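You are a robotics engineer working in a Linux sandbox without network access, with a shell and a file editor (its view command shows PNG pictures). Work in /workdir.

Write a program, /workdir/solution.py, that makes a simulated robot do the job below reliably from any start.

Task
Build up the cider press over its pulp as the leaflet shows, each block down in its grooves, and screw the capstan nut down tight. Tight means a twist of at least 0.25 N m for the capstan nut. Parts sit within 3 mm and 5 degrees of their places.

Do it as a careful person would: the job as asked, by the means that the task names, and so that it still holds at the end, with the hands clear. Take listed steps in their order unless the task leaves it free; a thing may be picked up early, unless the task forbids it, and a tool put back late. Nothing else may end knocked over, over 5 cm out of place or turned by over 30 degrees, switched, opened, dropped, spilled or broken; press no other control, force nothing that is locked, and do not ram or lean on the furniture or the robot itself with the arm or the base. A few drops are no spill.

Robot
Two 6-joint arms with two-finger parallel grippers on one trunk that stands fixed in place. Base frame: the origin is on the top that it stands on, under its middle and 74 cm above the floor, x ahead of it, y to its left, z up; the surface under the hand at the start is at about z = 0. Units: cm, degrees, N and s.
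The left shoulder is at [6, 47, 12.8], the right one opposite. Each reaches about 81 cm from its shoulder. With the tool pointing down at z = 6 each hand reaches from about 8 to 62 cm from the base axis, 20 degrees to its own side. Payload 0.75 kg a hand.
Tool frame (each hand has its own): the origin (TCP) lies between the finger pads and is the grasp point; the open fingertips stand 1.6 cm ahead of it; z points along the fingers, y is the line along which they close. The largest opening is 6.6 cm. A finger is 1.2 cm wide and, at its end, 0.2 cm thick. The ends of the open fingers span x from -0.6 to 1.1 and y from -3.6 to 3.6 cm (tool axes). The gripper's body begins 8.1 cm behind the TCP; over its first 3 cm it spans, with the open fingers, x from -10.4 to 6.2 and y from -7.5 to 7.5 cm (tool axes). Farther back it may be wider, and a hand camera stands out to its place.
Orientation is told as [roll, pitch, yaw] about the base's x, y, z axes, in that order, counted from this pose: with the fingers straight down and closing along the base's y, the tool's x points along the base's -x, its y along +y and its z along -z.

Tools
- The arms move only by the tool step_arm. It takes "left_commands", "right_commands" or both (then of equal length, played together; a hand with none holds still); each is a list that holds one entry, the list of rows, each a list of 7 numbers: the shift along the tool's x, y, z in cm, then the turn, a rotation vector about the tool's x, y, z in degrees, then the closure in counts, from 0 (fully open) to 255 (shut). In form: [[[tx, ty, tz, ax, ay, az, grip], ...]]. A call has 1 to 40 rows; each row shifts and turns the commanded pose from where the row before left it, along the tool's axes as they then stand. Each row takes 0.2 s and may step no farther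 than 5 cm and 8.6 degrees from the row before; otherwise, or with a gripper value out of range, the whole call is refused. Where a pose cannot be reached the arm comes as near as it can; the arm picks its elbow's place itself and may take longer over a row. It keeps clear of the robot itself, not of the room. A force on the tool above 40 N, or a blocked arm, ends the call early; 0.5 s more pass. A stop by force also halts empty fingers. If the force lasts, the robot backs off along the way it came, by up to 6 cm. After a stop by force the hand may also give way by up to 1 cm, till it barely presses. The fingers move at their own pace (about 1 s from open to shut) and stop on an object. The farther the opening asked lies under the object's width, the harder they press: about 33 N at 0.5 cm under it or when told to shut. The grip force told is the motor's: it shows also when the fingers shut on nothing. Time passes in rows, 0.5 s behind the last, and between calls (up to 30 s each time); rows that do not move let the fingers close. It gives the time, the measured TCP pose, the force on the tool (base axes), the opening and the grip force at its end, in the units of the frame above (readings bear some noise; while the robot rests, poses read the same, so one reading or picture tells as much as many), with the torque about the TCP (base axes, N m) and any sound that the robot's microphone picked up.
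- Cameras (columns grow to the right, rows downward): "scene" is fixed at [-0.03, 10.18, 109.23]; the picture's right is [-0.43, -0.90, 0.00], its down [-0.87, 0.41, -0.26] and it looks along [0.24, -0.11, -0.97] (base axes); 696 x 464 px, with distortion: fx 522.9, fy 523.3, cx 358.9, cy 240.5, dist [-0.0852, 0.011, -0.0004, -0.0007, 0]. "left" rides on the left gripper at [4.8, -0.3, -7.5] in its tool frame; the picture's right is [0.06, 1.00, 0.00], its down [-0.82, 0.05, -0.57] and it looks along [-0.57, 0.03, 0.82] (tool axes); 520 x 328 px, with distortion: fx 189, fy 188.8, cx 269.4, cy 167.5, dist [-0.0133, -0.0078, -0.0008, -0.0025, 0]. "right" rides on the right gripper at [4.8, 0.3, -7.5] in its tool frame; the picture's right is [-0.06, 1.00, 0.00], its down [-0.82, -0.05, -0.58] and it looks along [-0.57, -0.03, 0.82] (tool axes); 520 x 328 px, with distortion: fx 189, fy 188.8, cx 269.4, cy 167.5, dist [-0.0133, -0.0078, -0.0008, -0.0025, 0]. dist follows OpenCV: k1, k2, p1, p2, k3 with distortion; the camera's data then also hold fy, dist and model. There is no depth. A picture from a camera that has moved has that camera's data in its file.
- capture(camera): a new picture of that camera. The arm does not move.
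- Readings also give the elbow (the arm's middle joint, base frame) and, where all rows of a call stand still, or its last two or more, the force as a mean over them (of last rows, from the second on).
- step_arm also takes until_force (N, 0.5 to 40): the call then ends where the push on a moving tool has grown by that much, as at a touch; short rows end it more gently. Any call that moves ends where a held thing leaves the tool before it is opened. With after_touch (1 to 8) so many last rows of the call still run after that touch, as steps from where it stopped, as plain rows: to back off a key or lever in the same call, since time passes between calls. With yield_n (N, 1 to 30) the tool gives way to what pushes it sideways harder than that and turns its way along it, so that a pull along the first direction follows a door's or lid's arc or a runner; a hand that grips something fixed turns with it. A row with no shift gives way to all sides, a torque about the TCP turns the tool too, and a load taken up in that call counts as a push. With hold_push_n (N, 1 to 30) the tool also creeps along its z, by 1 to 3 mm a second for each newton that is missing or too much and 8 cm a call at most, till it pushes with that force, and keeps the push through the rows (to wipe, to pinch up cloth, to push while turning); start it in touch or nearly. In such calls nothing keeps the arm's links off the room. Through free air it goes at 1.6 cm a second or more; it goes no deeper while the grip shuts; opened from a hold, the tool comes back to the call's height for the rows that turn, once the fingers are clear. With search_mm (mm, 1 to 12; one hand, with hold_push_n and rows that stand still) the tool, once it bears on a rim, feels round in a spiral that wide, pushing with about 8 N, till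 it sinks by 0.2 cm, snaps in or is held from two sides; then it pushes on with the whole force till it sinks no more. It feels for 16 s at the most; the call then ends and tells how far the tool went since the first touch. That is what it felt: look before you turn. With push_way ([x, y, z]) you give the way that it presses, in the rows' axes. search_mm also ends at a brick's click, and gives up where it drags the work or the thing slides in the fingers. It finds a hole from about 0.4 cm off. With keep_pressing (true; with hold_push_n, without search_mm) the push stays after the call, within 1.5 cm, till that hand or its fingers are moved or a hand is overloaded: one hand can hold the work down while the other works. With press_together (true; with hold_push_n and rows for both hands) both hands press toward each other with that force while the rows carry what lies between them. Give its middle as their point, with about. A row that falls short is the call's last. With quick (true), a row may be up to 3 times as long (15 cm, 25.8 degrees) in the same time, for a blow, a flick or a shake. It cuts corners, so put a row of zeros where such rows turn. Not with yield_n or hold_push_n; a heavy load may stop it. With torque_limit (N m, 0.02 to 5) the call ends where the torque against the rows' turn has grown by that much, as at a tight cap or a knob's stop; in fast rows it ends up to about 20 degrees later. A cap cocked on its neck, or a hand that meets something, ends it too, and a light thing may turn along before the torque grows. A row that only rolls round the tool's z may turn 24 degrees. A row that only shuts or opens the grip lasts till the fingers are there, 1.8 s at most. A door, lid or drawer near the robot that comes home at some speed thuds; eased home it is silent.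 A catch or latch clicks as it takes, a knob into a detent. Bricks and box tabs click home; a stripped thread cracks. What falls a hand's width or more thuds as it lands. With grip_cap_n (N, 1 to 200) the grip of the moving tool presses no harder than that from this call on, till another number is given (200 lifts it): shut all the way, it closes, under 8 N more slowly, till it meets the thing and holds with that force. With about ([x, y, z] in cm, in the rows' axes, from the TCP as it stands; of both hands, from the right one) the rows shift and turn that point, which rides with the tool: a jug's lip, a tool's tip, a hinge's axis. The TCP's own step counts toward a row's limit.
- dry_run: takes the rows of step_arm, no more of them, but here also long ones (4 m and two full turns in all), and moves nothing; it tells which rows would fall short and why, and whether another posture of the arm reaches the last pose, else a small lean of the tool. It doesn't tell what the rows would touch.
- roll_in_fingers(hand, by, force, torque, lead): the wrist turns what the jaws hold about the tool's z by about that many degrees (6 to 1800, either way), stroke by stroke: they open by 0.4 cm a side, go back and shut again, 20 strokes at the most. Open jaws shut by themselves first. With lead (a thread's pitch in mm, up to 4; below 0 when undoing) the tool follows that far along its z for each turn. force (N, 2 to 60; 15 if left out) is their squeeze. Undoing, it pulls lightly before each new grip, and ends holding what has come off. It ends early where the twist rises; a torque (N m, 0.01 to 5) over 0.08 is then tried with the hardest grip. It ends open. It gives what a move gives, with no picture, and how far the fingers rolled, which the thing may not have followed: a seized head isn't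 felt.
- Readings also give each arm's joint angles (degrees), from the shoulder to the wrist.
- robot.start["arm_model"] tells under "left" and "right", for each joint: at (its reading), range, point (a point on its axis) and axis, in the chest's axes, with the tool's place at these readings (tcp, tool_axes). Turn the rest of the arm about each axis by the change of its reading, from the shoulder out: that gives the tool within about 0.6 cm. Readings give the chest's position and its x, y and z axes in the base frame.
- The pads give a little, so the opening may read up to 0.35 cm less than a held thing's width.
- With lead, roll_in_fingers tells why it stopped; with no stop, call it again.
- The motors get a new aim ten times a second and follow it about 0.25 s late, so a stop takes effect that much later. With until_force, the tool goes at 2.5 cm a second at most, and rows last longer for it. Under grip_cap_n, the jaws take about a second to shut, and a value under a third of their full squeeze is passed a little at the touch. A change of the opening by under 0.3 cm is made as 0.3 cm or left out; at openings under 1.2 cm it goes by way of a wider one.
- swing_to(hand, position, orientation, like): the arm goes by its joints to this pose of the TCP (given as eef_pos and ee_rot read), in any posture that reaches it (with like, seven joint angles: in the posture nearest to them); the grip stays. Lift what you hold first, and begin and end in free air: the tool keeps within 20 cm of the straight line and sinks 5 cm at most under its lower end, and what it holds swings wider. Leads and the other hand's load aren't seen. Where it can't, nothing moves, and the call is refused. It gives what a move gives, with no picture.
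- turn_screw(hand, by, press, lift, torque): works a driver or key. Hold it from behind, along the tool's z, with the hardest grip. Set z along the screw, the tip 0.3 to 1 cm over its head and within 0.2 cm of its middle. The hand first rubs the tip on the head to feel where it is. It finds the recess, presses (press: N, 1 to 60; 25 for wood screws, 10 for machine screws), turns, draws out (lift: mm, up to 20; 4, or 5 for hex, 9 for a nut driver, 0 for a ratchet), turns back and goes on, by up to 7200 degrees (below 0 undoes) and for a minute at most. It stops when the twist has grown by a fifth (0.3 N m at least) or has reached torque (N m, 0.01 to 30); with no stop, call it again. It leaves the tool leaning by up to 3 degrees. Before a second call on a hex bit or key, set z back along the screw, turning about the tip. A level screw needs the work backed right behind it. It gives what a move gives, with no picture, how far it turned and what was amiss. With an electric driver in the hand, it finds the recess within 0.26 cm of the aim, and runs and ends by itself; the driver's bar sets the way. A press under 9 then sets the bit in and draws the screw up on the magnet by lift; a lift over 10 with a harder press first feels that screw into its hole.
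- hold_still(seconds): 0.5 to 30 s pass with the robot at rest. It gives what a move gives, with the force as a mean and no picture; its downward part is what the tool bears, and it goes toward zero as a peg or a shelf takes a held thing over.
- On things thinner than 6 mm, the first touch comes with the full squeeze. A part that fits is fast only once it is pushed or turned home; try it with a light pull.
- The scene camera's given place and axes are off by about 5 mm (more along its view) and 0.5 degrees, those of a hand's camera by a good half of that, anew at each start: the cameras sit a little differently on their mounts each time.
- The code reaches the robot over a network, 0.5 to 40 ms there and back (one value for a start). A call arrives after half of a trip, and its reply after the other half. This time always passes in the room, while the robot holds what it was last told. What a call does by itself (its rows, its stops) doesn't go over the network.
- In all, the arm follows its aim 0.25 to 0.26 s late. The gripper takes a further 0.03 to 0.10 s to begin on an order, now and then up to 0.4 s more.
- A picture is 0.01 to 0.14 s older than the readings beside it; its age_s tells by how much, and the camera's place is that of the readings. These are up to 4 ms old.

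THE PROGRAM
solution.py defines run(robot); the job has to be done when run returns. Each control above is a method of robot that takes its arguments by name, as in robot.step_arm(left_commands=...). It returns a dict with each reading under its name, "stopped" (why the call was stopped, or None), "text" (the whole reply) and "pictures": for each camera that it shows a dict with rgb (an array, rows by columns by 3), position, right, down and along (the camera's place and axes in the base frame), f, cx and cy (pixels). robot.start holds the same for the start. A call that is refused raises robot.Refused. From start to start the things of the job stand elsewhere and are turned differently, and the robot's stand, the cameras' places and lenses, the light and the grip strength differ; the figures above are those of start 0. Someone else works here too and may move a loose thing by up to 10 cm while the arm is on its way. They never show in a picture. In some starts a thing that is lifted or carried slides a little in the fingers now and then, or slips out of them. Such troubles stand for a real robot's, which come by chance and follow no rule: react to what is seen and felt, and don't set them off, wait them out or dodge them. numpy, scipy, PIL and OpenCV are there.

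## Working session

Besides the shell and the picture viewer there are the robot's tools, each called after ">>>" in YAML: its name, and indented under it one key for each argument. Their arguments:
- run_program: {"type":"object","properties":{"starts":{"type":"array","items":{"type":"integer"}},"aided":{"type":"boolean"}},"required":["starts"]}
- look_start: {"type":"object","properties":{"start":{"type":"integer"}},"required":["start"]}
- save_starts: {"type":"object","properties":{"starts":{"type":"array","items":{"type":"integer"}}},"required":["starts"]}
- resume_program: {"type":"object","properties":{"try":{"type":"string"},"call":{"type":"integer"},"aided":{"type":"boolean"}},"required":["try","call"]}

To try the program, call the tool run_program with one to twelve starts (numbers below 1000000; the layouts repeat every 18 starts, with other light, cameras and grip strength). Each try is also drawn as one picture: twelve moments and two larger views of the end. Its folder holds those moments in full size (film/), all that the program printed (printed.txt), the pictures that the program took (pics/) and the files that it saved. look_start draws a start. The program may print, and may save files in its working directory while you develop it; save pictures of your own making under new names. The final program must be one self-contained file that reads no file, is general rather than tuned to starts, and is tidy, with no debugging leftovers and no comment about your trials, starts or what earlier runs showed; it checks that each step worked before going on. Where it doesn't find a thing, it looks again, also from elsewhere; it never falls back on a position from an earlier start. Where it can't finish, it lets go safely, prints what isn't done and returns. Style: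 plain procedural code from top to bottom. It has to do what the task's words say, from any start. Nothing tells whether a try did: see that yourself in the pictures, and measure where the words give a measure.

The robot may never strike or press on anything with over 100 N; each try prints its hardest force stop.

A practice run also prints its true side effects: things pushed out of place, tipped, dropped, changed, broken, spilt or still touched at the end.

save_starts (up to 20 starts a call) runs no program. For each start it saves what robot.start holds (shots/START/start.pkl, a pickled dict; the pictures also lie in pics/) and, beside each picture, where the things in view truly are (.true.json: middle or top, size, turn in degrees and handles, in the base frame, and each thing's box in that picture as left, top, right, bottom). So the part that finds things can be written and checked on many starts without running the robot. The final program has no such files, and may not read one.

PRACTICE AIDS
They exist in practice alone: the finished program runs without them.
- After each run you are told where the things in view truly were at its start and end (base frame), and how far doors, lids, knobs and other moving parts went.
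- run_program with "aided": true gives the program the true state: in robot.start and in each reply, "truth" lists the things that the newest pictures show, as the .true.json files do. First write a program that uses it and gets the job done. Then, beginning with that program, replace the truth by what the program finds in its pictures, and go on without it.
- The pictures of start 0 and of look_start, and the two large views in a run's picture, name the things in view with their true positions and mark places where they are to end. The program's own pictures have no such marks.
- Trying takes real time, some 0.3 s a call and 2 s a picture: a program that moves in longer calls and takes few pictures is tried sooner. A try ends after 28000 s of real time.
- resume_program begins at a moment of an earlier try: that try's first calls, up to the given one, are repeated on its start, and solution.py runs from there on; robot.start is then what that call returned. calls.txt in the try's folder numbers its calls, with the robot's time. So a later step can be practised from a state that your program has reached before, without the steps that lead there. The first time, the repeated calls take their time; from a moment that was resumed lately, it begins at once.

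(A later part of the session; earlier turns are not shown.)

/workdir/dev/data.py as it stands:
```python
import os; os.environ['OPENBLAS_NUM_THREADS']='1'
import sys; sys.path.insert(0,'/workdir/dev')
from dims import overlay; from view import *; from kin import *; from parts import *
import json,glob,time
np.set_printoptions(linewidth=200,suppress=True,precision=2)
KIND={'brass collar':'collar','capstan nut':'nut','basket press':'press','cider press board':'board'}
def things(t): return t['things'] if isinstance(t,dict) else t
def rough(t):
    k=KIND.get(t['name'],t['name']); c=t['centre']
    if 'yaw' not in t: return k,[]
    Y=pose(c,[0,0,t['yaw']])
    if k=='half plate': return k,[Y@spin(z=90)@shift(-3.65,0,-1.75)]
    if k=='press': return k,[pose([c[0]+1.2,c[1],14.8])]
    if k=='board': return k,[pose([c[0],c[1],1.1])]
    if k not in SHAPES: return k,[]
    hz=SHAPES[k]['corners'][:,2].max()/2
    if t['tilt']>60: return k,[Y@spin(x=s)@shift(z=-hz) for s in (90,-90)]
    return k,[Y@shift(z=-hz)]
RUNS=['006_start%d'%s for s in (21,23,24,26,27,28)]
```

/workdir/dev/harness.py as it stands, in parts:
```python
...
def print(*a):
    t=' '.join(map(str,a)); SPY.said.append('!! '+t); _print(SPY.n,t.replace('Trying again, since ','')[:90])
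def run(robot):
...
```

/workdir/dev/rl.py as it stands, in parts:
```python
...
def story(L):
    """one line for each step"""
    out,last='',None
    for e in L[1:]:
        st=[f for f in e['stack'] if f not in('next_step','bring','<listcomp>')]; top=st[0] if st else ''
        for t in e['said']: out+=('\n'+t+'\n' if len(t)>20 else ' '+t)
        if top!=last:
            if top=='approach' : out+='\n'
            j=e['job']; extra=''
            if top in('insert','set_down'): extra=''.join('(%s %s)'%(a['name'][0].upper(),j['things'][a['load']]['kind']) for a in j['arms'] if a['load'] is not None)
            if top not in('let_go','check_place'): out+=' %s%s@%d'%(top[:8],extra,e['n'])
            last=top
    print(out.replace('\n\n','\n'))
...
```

>>> run_program:
  starts: [62,64,65,66,68,69,70,71,57,59,63,56]
  aided: true

```text
start 62: the program ran to its end; ended at 1451 s after 486 calls; force stops 0; side effects: none; picture: runs/023_start62/film.png
truly, at the start (base frame, cm): half plate middle [17.0, 24.4, 2.6], turned -157.0 degrees; half plate middle [43.5, 21.5, 2.9], turned -170.0 degrees; long block middle [26.7, -24.6, 2.4], turned -32.0 degrees; long block middle [47.9, -27.5, 2.4], turned -110.0 degrees; dark block middle [16.6, -24.7, 1.9], turned -113.0 degrees; dark block middle [46.9, -15.0, 2.4], turned -149.0 degrees; thrust bar middle [31.0, 35.0, 2.7], turned 0.0 degrees; brass collar middle [38.0, -30.5, 2.4], turned -90.0 degrees; capstan nut middle [17.5, -35.1, 1.7], turned -17.0 degrees; basket press middle [32.8, 0.5, 11.9], turned -90.0 degrees; cider press board middle [34.0, 0.5, 1.3], turned -90.0 degrees; cider press leaflet middle [63.1, 7.2, 13.3], turned -91.0 degrees
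truly, at the end (base frame, cm): half plate middle [30.3, 0.5, 15.5], turned 90.0 degrees; half plate middle [37.6, 0.5, 15.5], turned -90.0 degrees; long block middle [34.0, -2.8, 16.3], turned -180.0 degrees; long block middle [33.9, 3.9, 16.3], turned 180.0 degrees; dark block middle [30.7, 0.4, 18.3], turned 91.0 degrees; dark block middle [42.6, -13.4, 5.9], turned -121.0 degrees; thrust bar middle [31.0, 35.0, 2.7], turned 0.0 degrees; brass collar middle [38.0, -30.5, 2.4], turned -90.0 degrees; capstan nut middle [17.5, -35.1, 1.7], turned -17.0 degrees; basket press middle [32.8, 0.5, 11.9], turned -90.0 degrees; yellow t-shirt middle [42.8, 60.9, 3.3], its own corners (two of the hem, then the upper outer ends) [[41.3, 56.5, 0.1], [40.9, 62.0, 0.1], [40.9, 70.8, 0.1], [48.0, 56.4, 0.1]], the middle of its top edge [43.0, 63.9, 5.7], 19% lying open; cider press board middle [34.0, 0.5, 1.3], turned -90.0 degrees
128 the long block slipped out of the right hand.
199 the dark block slipped out of the right hand.
310 the dark block does not lie as it seemed.
388 the dark block does not lie as it seemed.
466 the dark block does not lie as it seemed.
485 ])
                     ~~~~~~~~~~~~~~~~~~~~^^^^^^^^^^^^^^^^^^^^
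  File "solution.py", line 1858, in call
    if time.process_time()>CPU_CAP and name=='capture': raise RuntimeError('cpu cap')
                                                        ^^^^^^^^^^^^^^^^^^^^^^^^^^^^^
RuntimeError: cpu cap

calls 486 cpu 803

start 64: the program ran to its end; ended at 950 s after 417 calls; force stops 0; side effects: none; picture: runs/023_start64/film.png
truly, at the start (base frame, cm): half plate middle [18.3, 22.6, 2.7], turned -105.0 degrees; half plate middle [42.6, 14.9, 2.9], turned 56.0 degrees; long block middle [20.0, -20.8, 2.4], turned -145.0 degrees; long block middle [43.5, -28.3, 2.4], turned -15.0 degrees; dark block middle [24.8, -33.0, 2.4], turned -95.0 degrees; dark block middle [39.5, -18.8, 2.4], turned -27.0 degrees; thrust bar middle [31.0, 30.0, 2.7], turned 0.0 degrees; brass collar middle [38.0, -35.5, 2.4], turned -90.0 degrees; capstan nut middle [17.4, -35.7, 1.7], turned -61.0 degrees; yellow t-shirt middle [42.8, 55.9, 3.3], its own corners (two of the hem, then the upper outer ends) [[41.3, 51.5, 0.1], [40.9, 57.0, 0.1], [40.9, 65.8, 0.1], [48.0, 51.4, 0.1]], the middle of its top edge [43.0, 58.9, 5.7], 19% lying open; basket press middle [32.8, -4.5, 11.9], turned -90.0 degrees; cider press board middle [34.0, -4.5, 1.3], turned -90.0 degrees; cider press leaflet middle [62.2, -10.8, 13.3], turned -92.0 degrees
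truly, at the end (base frame, cm): half plate middle [37.7, -4.4, 15.4], turned -90.0 degrees; half plate middle [30.4, -4.4, 15.4], turned 90.0 degrees; long block middle [34.1, -7.7, 16.3], turned 180.0 degrees; long block middle [34.1, -1.1, 16.3], turned 0.0 degrees; dark block middle [37.4, -4.4, 18.3], turned 90.0 degrees; dark block middle [30.8, -4.4, 18.3], turned -91.0 degrees; thrust bar middle [34.0, -4.4, 19.7], turned 0.0 degrees; brass collar middle [34.0, -4.4, 20.6], turned 117.0 degrees; capstan nut middle [34.0, -4.5, 22.1], turned 69.0 degrees; yellow t-shirt middle [42.8, 55.9, 3.3], its own corners (two of the hem, then the upper outer ends) [[41.3, 51.5, 0.1], [40.9, 57.0, 0.1], [40.9, 65.8, 0.1], [48.0, 51.4, 0.1]], the middle of its top edge [43.0, 58.9, 5.7], 19% lying open
416 The press is built up and the nut is tight (0.70 N m).
calls 417 cpu 356

start 65: the program ran to its end; ended at 1023 s after 461 calls; force stops 0; side effects: none; picture: runs/023_start65/film.png
truly, at the start (base frame, cm): half plate middle [18.8, 23.0, 2.8], turned -60.0 degrees; half plate middle [42.0, 16.9, 2.9], turned 174.0 degrees; long block middle [19.3, -15.7, 2.4], turned 178.0 degrees; long block middle [41.0, -37.4, 2.4], turned 146.0 degrees; dark block middle [26.5, -22.0, 2.4], turned 0.0 degrees; dark block middle [37.7, -19.7, 2.4], turned 58.0 degrees; thrust bar middle [31.0, 35.0, 2.7], turned 0.0 degrees; brass collar middle [38.0, -30.5, 2.4], turned -90.0 degrees; capstan nut middle [22.0, -29.4, 2.3], turned -75.0 degrees; basket press middle [32.8, 0.5, 11.9], turned -90.0 degrees; cider press board middle [34.0, 0.5, 1.3], turned -90.0 degrees; cider press leaflet middle [65.4, 7.5, 13.3], turned -89.0 degrees
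truly, at the end (base frame, cm): half plate middle [30.4, 0.5, 15.4], turned 90.0 degrees; half plate middle [37.6, 0.5, 15.4], turned -90.0 degrees; long block middle [34.0, -2.7, 16.3], turned 180.0 degrees; long block middle [34.0, 3.7, 16.3], turned 0.0 degrees; dark block middle [37.3, 0.5, 18.3], turned -90.0 degrees; dark block middle [30.7, 0.5, 18.3], turned 89.0 degrees; thrust bar middle [34.0, 0.6, 19.7], turned -180.0 degrees; brass collar middle [34.0, 0.5, 20.6], turned -45.0 degrees; capstan nut middle [34.0, 0.5, 22.1], turned -151.0 degrees; yellow t-shirt middle [42.8, 60.9, 3.3], its own corners (two of the hem, then the upper outer ends) [[41.3, 56.5, 0.1], [40.9, 62.0, 0.1], [40.9, 70.8, 0.1], [48.0, 56.4, 0.1]], the middle of its top edge [43.0, 63.9, 5.7], 19% lying open
50 the half plate is not where it was.
185 the dark block lies 0.2 cm beside and 0.0 cm over its place.
460 The press is built up and the nut is tight (0.73 N m).
calls 461 cpu 410

start 66: the program ran to its end; ended at 1388 s after 546 calls; force stops 0; side effects: none; picture: runs/023_start66/film.png
truly, at the start (base frame, cm): half plate middle [20.5, 23.7, 2.9], turned 138.0 degrees; half plate middle [41.6, 22.7, 2.9], turned 4.0 degrees; long block middle [23.3, -18.0, 2.4], turned 104.0 degrees; long block middle [47.3, -25.4, 2.4], turned -134.0 degrees; dark block middle [17.5, 1.9, 1.3], turned 93.0 degrees; dark block middle [33.3, -18.5, 2.4], turned -63.0 degrees; thrust bar middle [31.0, 35.0, 2.7], turned 0.0 degrees; brass collar middle [38.0, -30.5, 2.4], turned -90.0 degrees; capstan nut middle [17.5, -32.6, 1.7], turned -158.0 degrees; basket press middle [32.8, 0.5, 11.9], turned -90.0 degrees; cider press board middle [34.0, 0.5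, 1.3], turned -90.0 degrees; cider press leaflet middle [61.9, 3.6, 13.3], turned -93.0 degrees
truly, at the end (base frame, cm): half plate middle [37.9, 0.5, 15.4], turned -91.0 degrees; half plate middle [30.6, 0.6, 15.4], turned 90.0 degrees; long block middle [34.2, -2.8, 16.3], turned -1.0 degrees; long block middle [34.3, 3.8, 16.3], turned 179.0 degrees; dark block middle [37.6, 0.4, 18.3], turned 89.0 degrees; dark block middle [31.0, 0.5, 18.3], turned -91.0 degrees; thrust bar middle [34.1, 0.4, 19.7], turned 179.0 degrees; brass collar middle [34.2, 0.5, 20.6], turned 156.0 degrees; capstan nut middle [34.2, 0.5, 22.1], turned -11.0 degrees; yellow t-shirt middle [42.8, 60.9, 3.3], its own corners (two of the hem, then the upper outer ends) [[41.3, 56.5, 0.1], [40.9, 62.0, 0.1], [40.9, 70.8, 0.1], [48.0, 56.4, 0.1]], the middle of its top edge [43.0, 63.9, 5.7], 19% lying open
7 the press does not show.
55 the half plate does not lie as it seemed.
183 the dark block is not where it was.
217 the dark block slipped out of the left hand.
253 the dark block lies 0.3 cm beside and -0.0 cm over its place.
295 the dark block lies 0.3 cm beside and 0.0 cm over its place.
486 the left hand is held back.
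545 The press is built up and the nut is tight (0.64 N m).
calls 546 cpu 599

start 68: the program ran to its end; ended at 871 s after 398 calls; force stops 0; side effects: none; picture: runs/023_start68/film.png
truly, at the start (base frame, cm): half plate middle [18.8, 23.0, 2.8], turned -28.0 degrees; half plate middle [44.7, 21.2, 2.9], turned -115.0 degrees; long block middle [15.7, -14.0, 1.0], turned 99.0 degrees; long block middle [46.3, -27.1, 2.4], turned -73.0 degrees; dark block middle [26.5, -25.2, 2.4], turned -24.0 degrees; dark block middle [46.0, -14.0, 2.4], turned 159.0 degrees; thrust bar middle [31.0, 35.0, 2.7], turned 0.0 degrees; brass collar middle [38.0, -30.5, 2.4], turned -90.0 degrees; capstan nut middle [24.9, -36.7, 2.3], turned 71.0 degrees; basket press middle [32.8, 0.5, 11.9], turned -90.0 degrees; cider press board middle [34.0, 0.5, 1.3], turned -90.0 degrees; cider press leaflet middle [64.4, -5.5, 13.3], turned -93.0 degrees
truly, at the end (base frame, cm): half plate middle [30.4, 0.4, 15.4], turned 90.0 degrees; half plate middle [37.7, 0.5, 15.4], turned -90.0 degrees; long block middle [34.0, 3.8, 16.3], turned 0.0 degrees; long block middle [34.0, -2.9, 16.3], turned -180.0 degrees; dark block middle [30.7, 0.5, 18.3], turned 90.0 degrees; dark block middle [37.3, 0.4, 18.3], turned 90.0 degrees; thrust bar middle [34.1, 0.4, 19.7], turned 179.0 degrees; brass collar middle [34.1, 0.4, 20.6], turned -63.0 degrees; capstan nut middle [34.0, 0.5, 22.1], turned -63.0 degrees; yellow t-shirt middle [42.8, 60.9, 3.3], its own corners (two of the hem, then the upper outer ends) [[41.3, 56.5, 0.1], [40.9, 62.0, 0.1], [40.9, 70.8, 0.1], [48.0, 56.4, 0.1]], the middle of its top edge [43.0, 63.9, 5.7], 19% lying open
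117 the left arm finds no free way.
397 The press is built up and the nut is tight (0.62 N m).
calls 398 cpu 321

start 69: the program ran to its end; ended at 897 s after 441 calls; force stops 0; side effects: none; picture: runs/023_start69/film.png
truly, at the start (base frame, cm): half plate middle [23.2, 20.1, 2.9], turned -147.0 degrees; half plate middle [45.1, 20.7, 2.9], turned -99.0 degrees; long block middle [26.5, -15.5, 2.4], turned 0.0 degrees; long block middle [46.4, -31.9, 2.4], turned -6.0 degrees; dark block middle [19.9, -21.7, 2.4], turned -16.0 degrees; dark block middle [48.6, -7.1, 2.4], turned 78.0 degrees; thrust bar middle [31.0, 35.0, 2.7], turned 0.0 degrees; brass collar middle [38.0, -30.5, 2.4], turned -90.0 degrees; capstan nut middle [21.1, -37.5, 2.3], turned -26.0 degrees; basket press middle [32.8, 0.5, 11.9], turned -90.0 degrees; cider press board middle [34.0, 0.5, 1.3], turned -90.0 degrees; cider press leaflet middle [63.2, 0.2, 13.3], turned -91.0 degrees
truly, at the end (base frame, cm): half plate middle [30.4, 0.5, 15.4], turned 90.0 degrees; half plate middle [37.7, 0.6, 15.4], turned -90.0 degrees; long block middle [34.0, 3.8, 16.3], turned 0.0 degrees; long block middle [34.1, -2.7, 16.3], turned 0.0 degrees; dark block middle [30.8, 0.4, 18.3], turned 90.0 degrees; dark block middle [37.3, 0.5, 18.3], turned 90.0 degrees; thrust bar middle [34.1, 0.4, 19.7], turned 0.0 degrees; brass collar middle [34.1, 0.4, 20.6], turned -76.0 degrees; capstan nut middle [34.0, 0.5, 22.1], turned -144.0 degrees
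440 The press is built up and the nut is tight (0.62 N m).
calls 441 cpu 320

start 70: the program ran to its end; ended at 818 s after 389 calls; force stops 0; side effects: none; picture: runs/023_start70/film.png
truly, at the start (base frame, cm): half plate middle [12.3, 22.5, 2.6], turned -71.0 degrees; half plate middle [37.2, 18.1, 2.9], turned 15.0 degrees; long block middle [17.5, -12.9, 2.4], turned 7.0 degrees; long block middle [39.9, -27.4, 2.4], turned -71.0 degrees; dark block middle [19.2, -20.9, 2.4], turned 67.0 degrees; dark block middle [43.0, 0.5, 2.4], turned -71.0 degrees; thrust bar middle [26.0, 35.0, 2.7], turned 0.0 degrees; brass collar middle [33.0, -30.5, 2.4], turned -90.0 degrees; capstan nut middle [20.6, -36.7, 2.3], turned -134.0 degrees; basket press middle [27.8, 0.5, 11.9], turned -90.0 degrees; cider press board middle [29.0, 0.5, 1.3], turned -90.0 degrees; cider press leaflet middle [58.9, -2.4, 13.3], turned -91.0 degrees
truly, at the end (base frame, cm): half plate middle [25.4, 0.5, 15.4], turned 89.0 degrees; half plate middle [32.7, 0.5, 15.4], turned -90.0 degrees; long block middle [29.1, -2.8, 16.3], turned 0.0 degrees; long block middle [29.1, 3.8, 16.3], turned 180.0 degrees; dark block middle [25.9, 0.5, 18.3], turned 89.0 degrees; dark block middle [32.4, 0.4, 18.3], turned -91.0 degrees; thrust bar middle [29.2, 0.4, 19.7], turned 179.0 degrees; brass collar middle [29.2, 0.5, 20.6], turned -62.0 degrees; capstan nut middle [29.1, 0.5, 22.1], turned 96.0 degrees; yellow t-shirt middle [37.8, 60.9, 3.3], its own corners (two of the hem, then the upper outer ends) [[36.3, 56.5, 0.1], [35.9, 62.0, 0.1], [35.9, 70.8, 0.1], [43.0, 56.4, 0.1]], the middle of its top edge [38.0, 63.9, 5.7], 19% lying open
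371 the left arm was stopped: stopped in row 6 (left hand): the held thing left the tool; the 
388 The press is built up and the nut is tight (0.63 N m).
calls 389 cpu 282

start 71: the program ran to its end; ended at 1316 s after 534 calls; force stops 0; side effects: none; picture: runs/023_start71/film.png
truly, at the start (base frame, cm): half plate middle [16.4, 24.2, 2.5], turned 165.0 degrees; half plate middle [38.6, 16.4, 2.9], turned 10.0 degrees; long block middle [17.4, -16.8, 2.1], turned 143.0 degrees; long block middle [45.7, -25.1, 2.4], turned 129.0 degrees; dark block middle [17.3, -25.7, 2.1], turned 139.0 degrees; dark block middle [45.3, -16.0, 2.4], turned -152.0 degrees; thrust bar middle [31.0, 35.0, 2.7], turned 0.0 degrees; brass collar middle [38.0, -30.5, 2.4], turned -90.0 degrees; capstan nut middle [24.1, -37.1, 2.3], turned 174.0 degrees; basket press middle [32.8, 0.5, 11.9], turned -90.0 degrees; cider press board middle [34.0, 0.5, 1.3], turned -90.0 degrees; cider press leaflet middle [63.2, -1.2, 13.3], turned -90.0 degrees
truly, at the end (base frame, cm): half plate middle [30.3, 0.6, 15.5], turned 90.0 degrees; half plate middle [37.7, 0.5, 15.5], turned -90.0 degrees; long block middle [34.0, 3.9, 16.3], turned -1.0 degrees; long block middle [34.0, -2.7, 16.3], turned -1.0 degrees; dark block middle [30.7, 0.4, 18.3], turned 90.0 degrees; dark block middle [37.3, 0.5, 18.3], turned -90.0 degrees; thrust bar middle [34.1, 0.4, 19.7], turned -179.0 degrees; brass collar middle [33.8, 0.8, 22.4], turned 107.0 degrees; capstan nut middle [24.1, -37.1, 2.3], turned 174.0 degrees; yellow t-shirt middle [43.4, 61.6, 2.7], its own corners (two of the hem, then the upper outer ends) [[41.3, 56.5, 0.1], [40.9, 62.0, 0.1], [40.9, 70.8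, 0.1], [48.0, 56.4, 0.1]], the middle of its top edge [45.6, 65.4, 2.9], 21% lying open
165 the right hand is held back.
263 the collar lies 0.1 cm beside and 1.7 cm over its place.
271 the fingers shut to 0.0 cm on the collar.
299 the collar slipped out of the left hand.
330 no collar is to be seen.
356 no collar is to be seen.
382 no collar is to be seen.
478 no collar is to be seen.
505 no collar is to be seen.
531 no collar is to be seen.
533 Not done: a collar is not in its place, a nut is not in its place, the nut is not tight.
calls 534 cpu 484

start 57: the program ran to its end; ended at 1015 s after 430 calls; force stops 0; side effects: none; picture: runs/023_start57/film.png
truly, at the start (base frame, cm): half plate middle [20.1, 20.7, 2.9], turned 158.0 degrees; half plate middle [41.7, 19.7, 2.9], turned -113.0 degrees; long block middle [16.0, 1.3, 1.0], turned 94.0 degrees; long block middle [44.4, -26.2, 2.4], turned 90.0 degrees; dark block middle [26.5, -22.0, 2.4], turned 0.0 degrees; dark block middle [47.3, -7.7, 2.4], turned 104.0 degrees; thrust bar middle [31.0, 35.0, 2.7], turned 0.0 degrees; brass collar middle [38.0, -30.5, 2.4], turned -90.0 degrees; capstan nut middle [23.8, -33.3, 2.3], turned 61.0 degrees; basket press middle [32.8, 0.5, 11.9], turned -90.0 degrees; cider press board middle [34.0, 0.5, 1.3], turned -90.0 degrees; cider press leaflet middle [62.2, 11.5, 13.3], turned -90.0 degrees
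truly, at the end (base frame, cm): half plate middle [30.3, 0.5, 15.5], turned 90.0 degrees; half plate middle [37.8, 0.5, 15.4], turned -90.0 degrees; long block middle [34.0, 3.8, 16.3], turned -1.0 degrees; long block middle [34.1, -2.8, 16.3], turned 0.0 degrees; dark block middle [30.8, 0.4, 18.3], turned -90.0 degrees; dark block middle [37.4, 0.6, 18.3], turned 91.0 degrees; thrust bar middle [34.0, 0.5, 19.7], turned -179.0 degrees; brass collar middle [34.0, 0.4, 20.6], turned 121.0 degrees; capstan nut middle [34.0, 0.5, 22.1], turned -63.0 degrees; yellow t-shirt middle [42.8, 60.9, 3.3], its own corners (two of the hem, then the upper outer ends) [[41.3, 56.5, 0.1], [40.9, 62.0, 0.1], [40.9, 70.8, 0.1], [48.0, 56.4, 0.1]], the middle of its top edge [43.0, 63.9, 5.7], 19% lying open
43 the half plate slipped out of the left hand.
67 the half plate is not where it was.
429 The press is built up and the nut is tight (0.62 N m).
calls 430 cpu 405

start 59: the program ran to its end; ended at 877 s after 403 calls; force stops 0; side effects: none; picture: runs/023_start59/film.png
truly, at the start (base frame, cm): half plate middle [22.0, 20.5, 2.9], turned -31.0 degrees; half plate middle [39.2, 22.0, 2.9], turned -90.0 degrees; long block middle [17.6, -33.5, 1.3], turned 88.0 degrees; long block middle [37.2, -38.3, 2.4], turned 140.0 degrees; dark block middle [26.0, -43.4, 1.0], turned 10.0 degrees; dark block middle [45.4, -21.0, 2.4], turned 156.0 degrees; thrust bar middle [31.0, 35.0, 2.7], turned 0.0 degrees; brass collar middle [38.0, -30.5, 2.4], turned -90.0 degrees; capstan nut middle [24.4, -28.9, 2.3], turned 77.0 degrees; basket press middle [32.8, 0.5, 11.9], turned -90.0 degrees; cider press board middle [34.0, 0.5, 1.3], turned -90.0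 degrees; cider press leaflet middle [64.2, 6.7, 13.3], turned -89.0 degrees
truly, at the end (base frame, cm): half plate middle [30.4, 0.5, 15.4], turned 90.0 degrees; half plate middle [37.7, 0.5, 15.4], turned -90.0 degrees; long block middle [34.1, -2.8, 16.3], turned -179.0 degrees; long block middle [34.0, 3.8, 16.3], turned -179.0 degrees; dark block middle [30.8, 0.4, 18.3], turned -89.0 degrees; dark block middle [37.4, 0.5, 18.3], turned -90.0 degrees; thrust bar middle [33.9, 0.5, 19.7], turned -179.0 degrees; brass collar middle [34.0, 0.5, 20.6], turned 146.0 degrees; capstan nut middle [34.0, 0.5, 22.1], turned 161.0 degrees; yellow t-shirt middle [42.8, 60.9, 3.3], its own corners (two of the hem, then the upper outer ends) [[41.3, 56.5, 0.1], [40.9, 62.0, 0.1], [40.9, 70.8, 0.1], [48.0, 56.4, 0.1]], the middle of its top edge [43.0, 63.9, 5.7], 19% lying open
149 the right arm was stopped: row 3 (row 3: the arm would meet the robot's body; short by 0.8
402 The press is built up and the nut is tight (0.69 N m).
calls 403 cpu 326

start 63: the program ran to its end; ended at 1074 s after 439 calls; force stops 0; side effects: none; picture: runs/023_start63/film.png
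truly, at the start (base frame, cm): half plate middle [24.1, 19.9, 2.9], turned -141.0 degrees; half plate middle [40.7, 20.8, 2.9], turned -80.0 degrees; long block middle [16.6, -2.1, 1.0], turned -85.0 degrees; long block middle [36.4, -23.0, 2.4], turned -39.0 degrees; dark block middle [17.4, -26.8, 2.1], turned 5.0 degrees; dark block middle [51.9, -13.1, 1.0], turned 93.0 degrees; thrust bar middle [31.0, 35.0, 2.7], turned 0.0 degrees; brass collar middle [38.0, -30.5, 2.4], turned -90.0 degrees; capstan nut middle [20.0, -37.6, 2.3], turned 176.0 degrees; basket press middle [32.8, 0.5, 11.9], turned -90.0 degrees; cider press board middle [34.0, 0.5, 1.3], turned -90.0 degrees; cider press leaflet middle [63.4, 1.5, 13.3], turned -91.0 degrees
truly, at the end (base frame, cm): half plate middle [30.4, 0.5, 15.4], turned 90.0 degrees; half plate middle [37.7, 0.6, 15.4], turned -90.0 degrees; long block middle [34.0, 3.9, 16.3], turned -180.0 degrees; long block middle [33.9, -2.7, 16.3], turned -179.0 degrees; dark block middle [37.3, 0.4, 18.3], turned 89.0 degrees; dark block middle [30.7, 0.5, 18.3], turned -90.0 degrees; thrust bar middle [34.0, 0.4, 19.7], turned 0.0 degrees; brass collar middle [34.0, 0.5, 20.6], turned 130.0 degrees; capstan nut middle [34.0, 0.5, 22.1], turned -71.0 degrees; yellow t-shirt middle [42.8, 60.9, 3.3], its own corners (two of the hem, then the upper outer ends) [[41.3, 56.5, 0.1], [40.9, 62.0, 0.1], [40.9, 70.8, 0.1], [48.0, 56.4, 0.1]], the middle of its top edge [43.0, 63.9, 5.7], 19% lying open
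7 the press does not show.
168 the right arm finds no free way.
438 The press is built up and the nut is tight (0.69 N m).
calls 439 cpu 436

start 56: the program ran to its end; ended at 929 s after 450 calls; force stops 0; side effects: none; picture: runs/023_start56/film.png
truly, at the start (base frame, cm): half plate middle [21.5, 23.1, 2.9], turned -116.0 degrees; half plate middle [39.2, 22.0, 2.9], turned -90.0 degrees; long block middle [24.8, -14.1, 2.4], turned -9.0 degrees; long block middle [46.7, -25.4, 2.4], turned -18.0 degrees; dark block middle [24.4, -30.2, 2.4], turned -70.0 degrees; dark block middle [41.7, -15.2, 2.4], turned 136.0 degrees; thrust bar middle [31.0, 35.0, 2.7], turned 0.0 degrees; brass collar middle [38.0, -30.5, 2.4], turned -90.0 degrees; capstan nut middle [26.2, -41.2, 1.7], turned 64.0 degrees; basket press middle [32.8, 0.5, 11.9], turned -90.0 degrees; cider press board middle [34.0, 0.5, 1.3], turned -90.0 degrees; cider press leaflet middle [63.0, 10.9, 13.3], turned -92.0 degrees
truly, at the end (base frame, cm): half plate middle [30.9, 1.0, 15.4], turned 86.0 degrees; half plate middle [38.2, 0.6, 15.4], turned -94.0 degrees; long block middle [34.4, -2.5, 16.3], turned -4.0 degrees; long block middle [34.9, 4.1, 16.3], turned -4.0 degrees; dark block middle [31.4, 0.9, 18.3], turned 86.0 degrees; dark block middle [38.0, 0.5, 18.3], turned 86.0 degrees; thrust bar middle [34.5, 0.7, 19.7], turned 176.0 degrees; brass collar middle [34.6, 0.7, 20.6], turned 154.0 degrees; capstan nut middle [34.6, 0.7, 22.1], turned -173.0 degrees; yellow t-shirt middle [42.8, 60.9, 3.3], its own corners (two of the hem, then the upper outer ends) [[41.3, 56.5, 0.1], [40.9, 62.0, 0.1], [40.9, 70.8, 0.1], [48.0, 56.4, 0.1]], the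 middle of its top edge [43.0, 63.9, 5.7], 19% lying open
46 the half plate slipped out of the left hand.
449 The press is built up and the nut is tight (0.75 N m).
calls 450 cpu 311
```

```bash
cd /workdir/dev; export OPENBLAS_NUM_THREADS=1
python3 rl.py 023 | cut -c1-220 | sed -e 's/approach/ap/g; s/Trying again, since //' | awk '{printf "%s%s", $0, (/^==|^!!/?"\n":" |")}' | cut -c1-1500
```

```text
== 023_start56
 find_pre@1 take_pos@4 | ap@8 take@10 glide@14 regard_l@15 insert(L half plate)@16 0.05/0.02 -> 0.04/-0.03 | ap@36 take@38 glide@42 regard_l@43 insert(L half plate)@44 |!! the half plate slipped out of the left hand.
 free_han@47 | ap@48 take@54 glide@58 regard_l@59 insert(L half plate)@60 0.08/0.11 -> 0.18/-0.02 | ap@80 take@82 glide@86 regard_l@87 insert(R long block)@88 0.08/0.04 -> 0.15/0.02 | ap@108 take@110 glide@114 regard_l@115 insert(R long block)@116 0.11/-0.01 0.05/-0.00 -> 0.12/-0.02 | ap@140 take@142 glide@147 regard_l@148 insert(R dark block)@149 0.10/0.15 0.06/0.11 -> 0.08/0.09 | ap@180 take@182 glide@187 regard_l@188 insert(R dark block)@189 0.08/0.12 -> 0.11/0.01 | ap@206 take@208 glide@212 regard_l@213 insert(L thrust bar)@214 0.05/0.26 0.06/0.23 -> 0.02/0.10 | ap@244 take@246 glide@250 regard_l@251 insert(R collar)@252 0.08/-0.17 -> 0.10/0.09 | ap@278 take@281 glide@285 regard_l@286 insert(R nut)@287 0.06/-0.17 -> 0.07/1.22 screw_do@314 1.20/0.07 1.03/0.04 0.88/0.10 0.75/0.04 0.60/0.07 0.46/0.08 0.33/0.04 0.18/-0.02 0.10/0.27 0.07/0.75 leave@448 |!! The press is built up and the nut is tight (0.75 N m).
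 @450 |== 023_start57
 find_pre@1 take_pos@4 | ap@8 take@10 glide@14 regard_l@15 insert(L half plate)@16 0.11/0.03 -> 0.09/0.04 | ap@33 take@35 glide@39 regard_l@40 insert(L half plate)@41 |!! the half plate slipped out of the left hand.
 free_han@44 | ap@45 take@49 glide@53 regard_l@54 set_down(L half plate)@55 | ap@64 take@66 |!! the half plate is not where it was.
 ap@68 take@77 glide@81 regard_l@82 insert(L half plate)@83 0.13/-0.02 -> 0.14/-0.03 | ap@104 take@108 glide@113 regard_l@114 insert(R long block)@115 0.03/0.11 -> 0.06/0.03 | ap@139 take@145 glide@151 regard_l@152 pass_ove@153 insert(R long block)@165 0.12/0.08 0.05/0.01 -> 0.06/0.01 | ap@188 take@190 glide@194 regard_l@195 insert(R dark block)@196 0.08/0.09 -> 0.12/0.09 | ap@215 take@217 glide@222 regard_l@223 insert(R dark block)@224 0.08/0.03 -> 0.16/-0.01 | ap@241 take@243 glide@247 regard_l@248 insert(L thrust bar)@249 0.08/-0.36 0.05/0.18 -> 0.02/0.15 | ap@272 take@274 glide@279 regard_l@280 insert(R collar)@281 0.16/0.41 0.17/0.41 0.15/-0.09 -> 0.20/0.07 | ap@311 take@313 glide@320 regard_l@321 insert(R nut)@322 0.10/-0.08 -> 0.12/1.22 screw_do@341 1.21/0.04 1.06/0.06 0.90/0.06 0.74/-0.00 0.61/0.02 0.47/-0.00 0.31/0.04 0.18/0.62 leave@428 |!! The press is built up and the nut is tight (0.62 N m).
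 @430 |== 023_start59
 find_pre@1 take_pos@4 | ap@8 take@10 glide@14 regard_l@15 insert(L half plate)@16 0.03/-0.01 -> 0.01/-0.01 | ap@37 take@39 glide@43 regard_l@44 insert(L half plate)@45 0.10/0.11 -> 0.10/-0.00 | ap@62 take@64 glide@69 regard_l@70 insert(R long block)@71 0.07/0.04 -> 0.14/0.05 | ap@91 take@93 glide@97 regard_l@98 set_down(R long block)@99 | ap@108 take@110 glide@114 regard_l@115 insert(R long block)@116 0.12/-0.01 0.07/-0.03 -> 0.07/-0.01 | ap@145 take@147 |!! the right arm was stopped: row 3 (row 3: the arm would meet the robot's body; short by 0.8 cm and 0.0 degrees).
 ap@150 take@152 glide@156 regard_l@157 pass_ove@158 insert(L dark block)@170 0.11/0.09 0.05/0.10 -> 0.16/0.14 | ap@192 take@194 glide@199 regard_l@200 insert(R dark block)@201 0.08/0.22 -> 0.09/0.01 | ap@218 take@222 glide@226 regard_l@227 insert(L thrust bar)@228 0.09/0.30 0.05/0.00 0.10/0.17 -> 0.05/0.17 | ap@256 take@258 glide@262 regard_l@263 insert(R collar)@264 0.11/0.26 -> 0.08/0.07 | ap@283 take@285 glide@289 regard_l@290 insert(R nut)@291 0.03/0.18 -> 0.10/1.21 screw_do@307 1.20/0.07 1.05/0.02 0.93/0.08 0.78/0.04 0.65/0.07 0.49/0.05 0.35/0.06 0.19/0.11 0.06/0.69 leave@401 |!! The press is built up and the nut is tight (0.69 N m).
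 @403 |== 023_start62
 find_pre@1 take_pos@4 | ap@8 take@10 glide@14 regard_l@15 insert(L half plate)@16 0.02/0.08 -> 0.05/-0.04 | ap@43 take@45 glide@50 regard_l@51 insert(L half plate)@52 0.10/0.37 0.01/0.33 0.01/0.40 0.08/0.27 -> 0.08/-0.01 | ap@93 take@95 glide@99 regard_l@100 insert(R long block)@101 0.02/0.06 -> 0.05/0.01 | ap@121 take@123 glide@128 |!! the long block slipped out of the right hand.
 free_han@129 | ap@130 take@134 glide@138 regard_l@139 insert(R long block)@140 0.04/0.40 0.03/0.31 0.10/0.36 0.02/0.31 0.10/0.05 -> 0.12/-0.01 | ap@191 take@193 glide@197 regard_l@198 insert(R dark block)@199 |!! the dark block slipped out of the right hand.
 free_han@200 | ap@201 take@203 glide@209 regard_l@210 insert(R dark block)@211 0.01/0.16 -> 0.09/0.12 | ap@239 |!! the dark block does not lie as it seemed.
!! the dark block does not lie as it seemed.
!! the dark block does not lie as it seemed.
Traceback (most recent call last): |  File "solution.py", line 1873, in run |    try: _run(SPY) |         ~~~~^^^^^ |  File "solution.py", line 1818, in run |    next_step(job) |    ~~~~~~~~~^^^^^ |  File "solution.py", line 1791, in next_step |    bring(job, kind) |    ~~~~~^^^^^^^^^^^ |  File "solution.py", line 1731, in bring |    arm, thing, grasp = ap(job, kind) |                        ~~~~~~~~^^^^^^^^^^^ |  File "solution.py", line 1680, in ap |    seek(job, kind) |    ~~~~^^^^^^^^^^^ |  File "solution.py", line 1621, in seek |    look_over(job, spot) |    ~~~~~~~~~^^^^^^^^^^^ |  File "solution.py", line 1607, in look_over |    look_about(job, arm, spot[:2], (17, 17)) |    ~~~~~~~~~~^^^^^^^^^^^^^^^^^^^^^^^^^^^^^^ |  File "solution.py", line 1578, in look_about |    view, things = look(job, arm), [job['board'], job['press']] |                   ~~~~^^^^^^^^^^ |  File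 "solution.py", line 1119, in look |    view = make_view(job['robot'].capture(camera=arm['name'])['pictures'][arm['name']]) |                     ~~~~~~~~~~~~~~~~~~~~^^^^^^^^^^^^^^^^^^^^ |  File "solution.py", line 1858, in call |    if time.process_time()>CPU_CAP and name=='capture': raise RuntimeError('cpu cap') |                                                        ^^^^^^^^^^^^^^^^^^^^^^^^^^^^^ |RuntimeError: cpu cap | @486 |== 023_start63
!! no collar is to be seen.
!! no collar is to be seen.
!! no collar is to be seen.
!! no collar is to be seen.
!! no collar is to be seen.
 leave@532 |!! Not done: a collar is not in its place, a nut is not in its place, the nut is not tight.
 @534 |
```

```bash
cd /workdir; ls dev; wc -l dev/{geo,kin,parts,see,plan,act,job}.py
```

```text
a1.py
a2.py
a3.py
act.py
build.py
d1.py
d2.py
d3.py
d4.py
d5.py
d6.py
d7.py
data.py
dims.py
drifts.pkl
drifts_015_start13.pkl
drifts_015_start4.pkl
f1.py
geo.py
harness.py
job.py
kin.py
l1.py
l2.py
l3.py
labelled.pkl
labels.pkl
mini.py
mkstate.py
mounts.pkl
o1.py
o2.py
o3.py
o4.py
old
parts.py
plan.py
poses0.pkl
refit.py
rl.py
see.py
state.py
sub.py
t1.py
t10.py
t11.py
t12.py
t13.py
t14.py
t15.py
t16.py
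t17.py
t18.py
t19.py
t2.py
t20.py
t21.py
t22.py
t23.py
t24.py
t25.py
t26.py
t27.py
t28.py
t29.py
t3.py
t30.py
t31.py
t32.py
t33.py
t34.py
t35.py
t4.py
t40.py
t41.py
t42.py
t5.py
t6.py
t7.py
t8.py
t9.py
view.py
x1.py
x2.py
x3.py
x4.py
x5.py
x6.py
  333 dev/geo.py
   57 dev/kin.py
   57 dev/parts.py
  178 dev/see.py
  271 dev/plan.py
  598 dev/act.py
  336 dev/job.py
 1830 total
```

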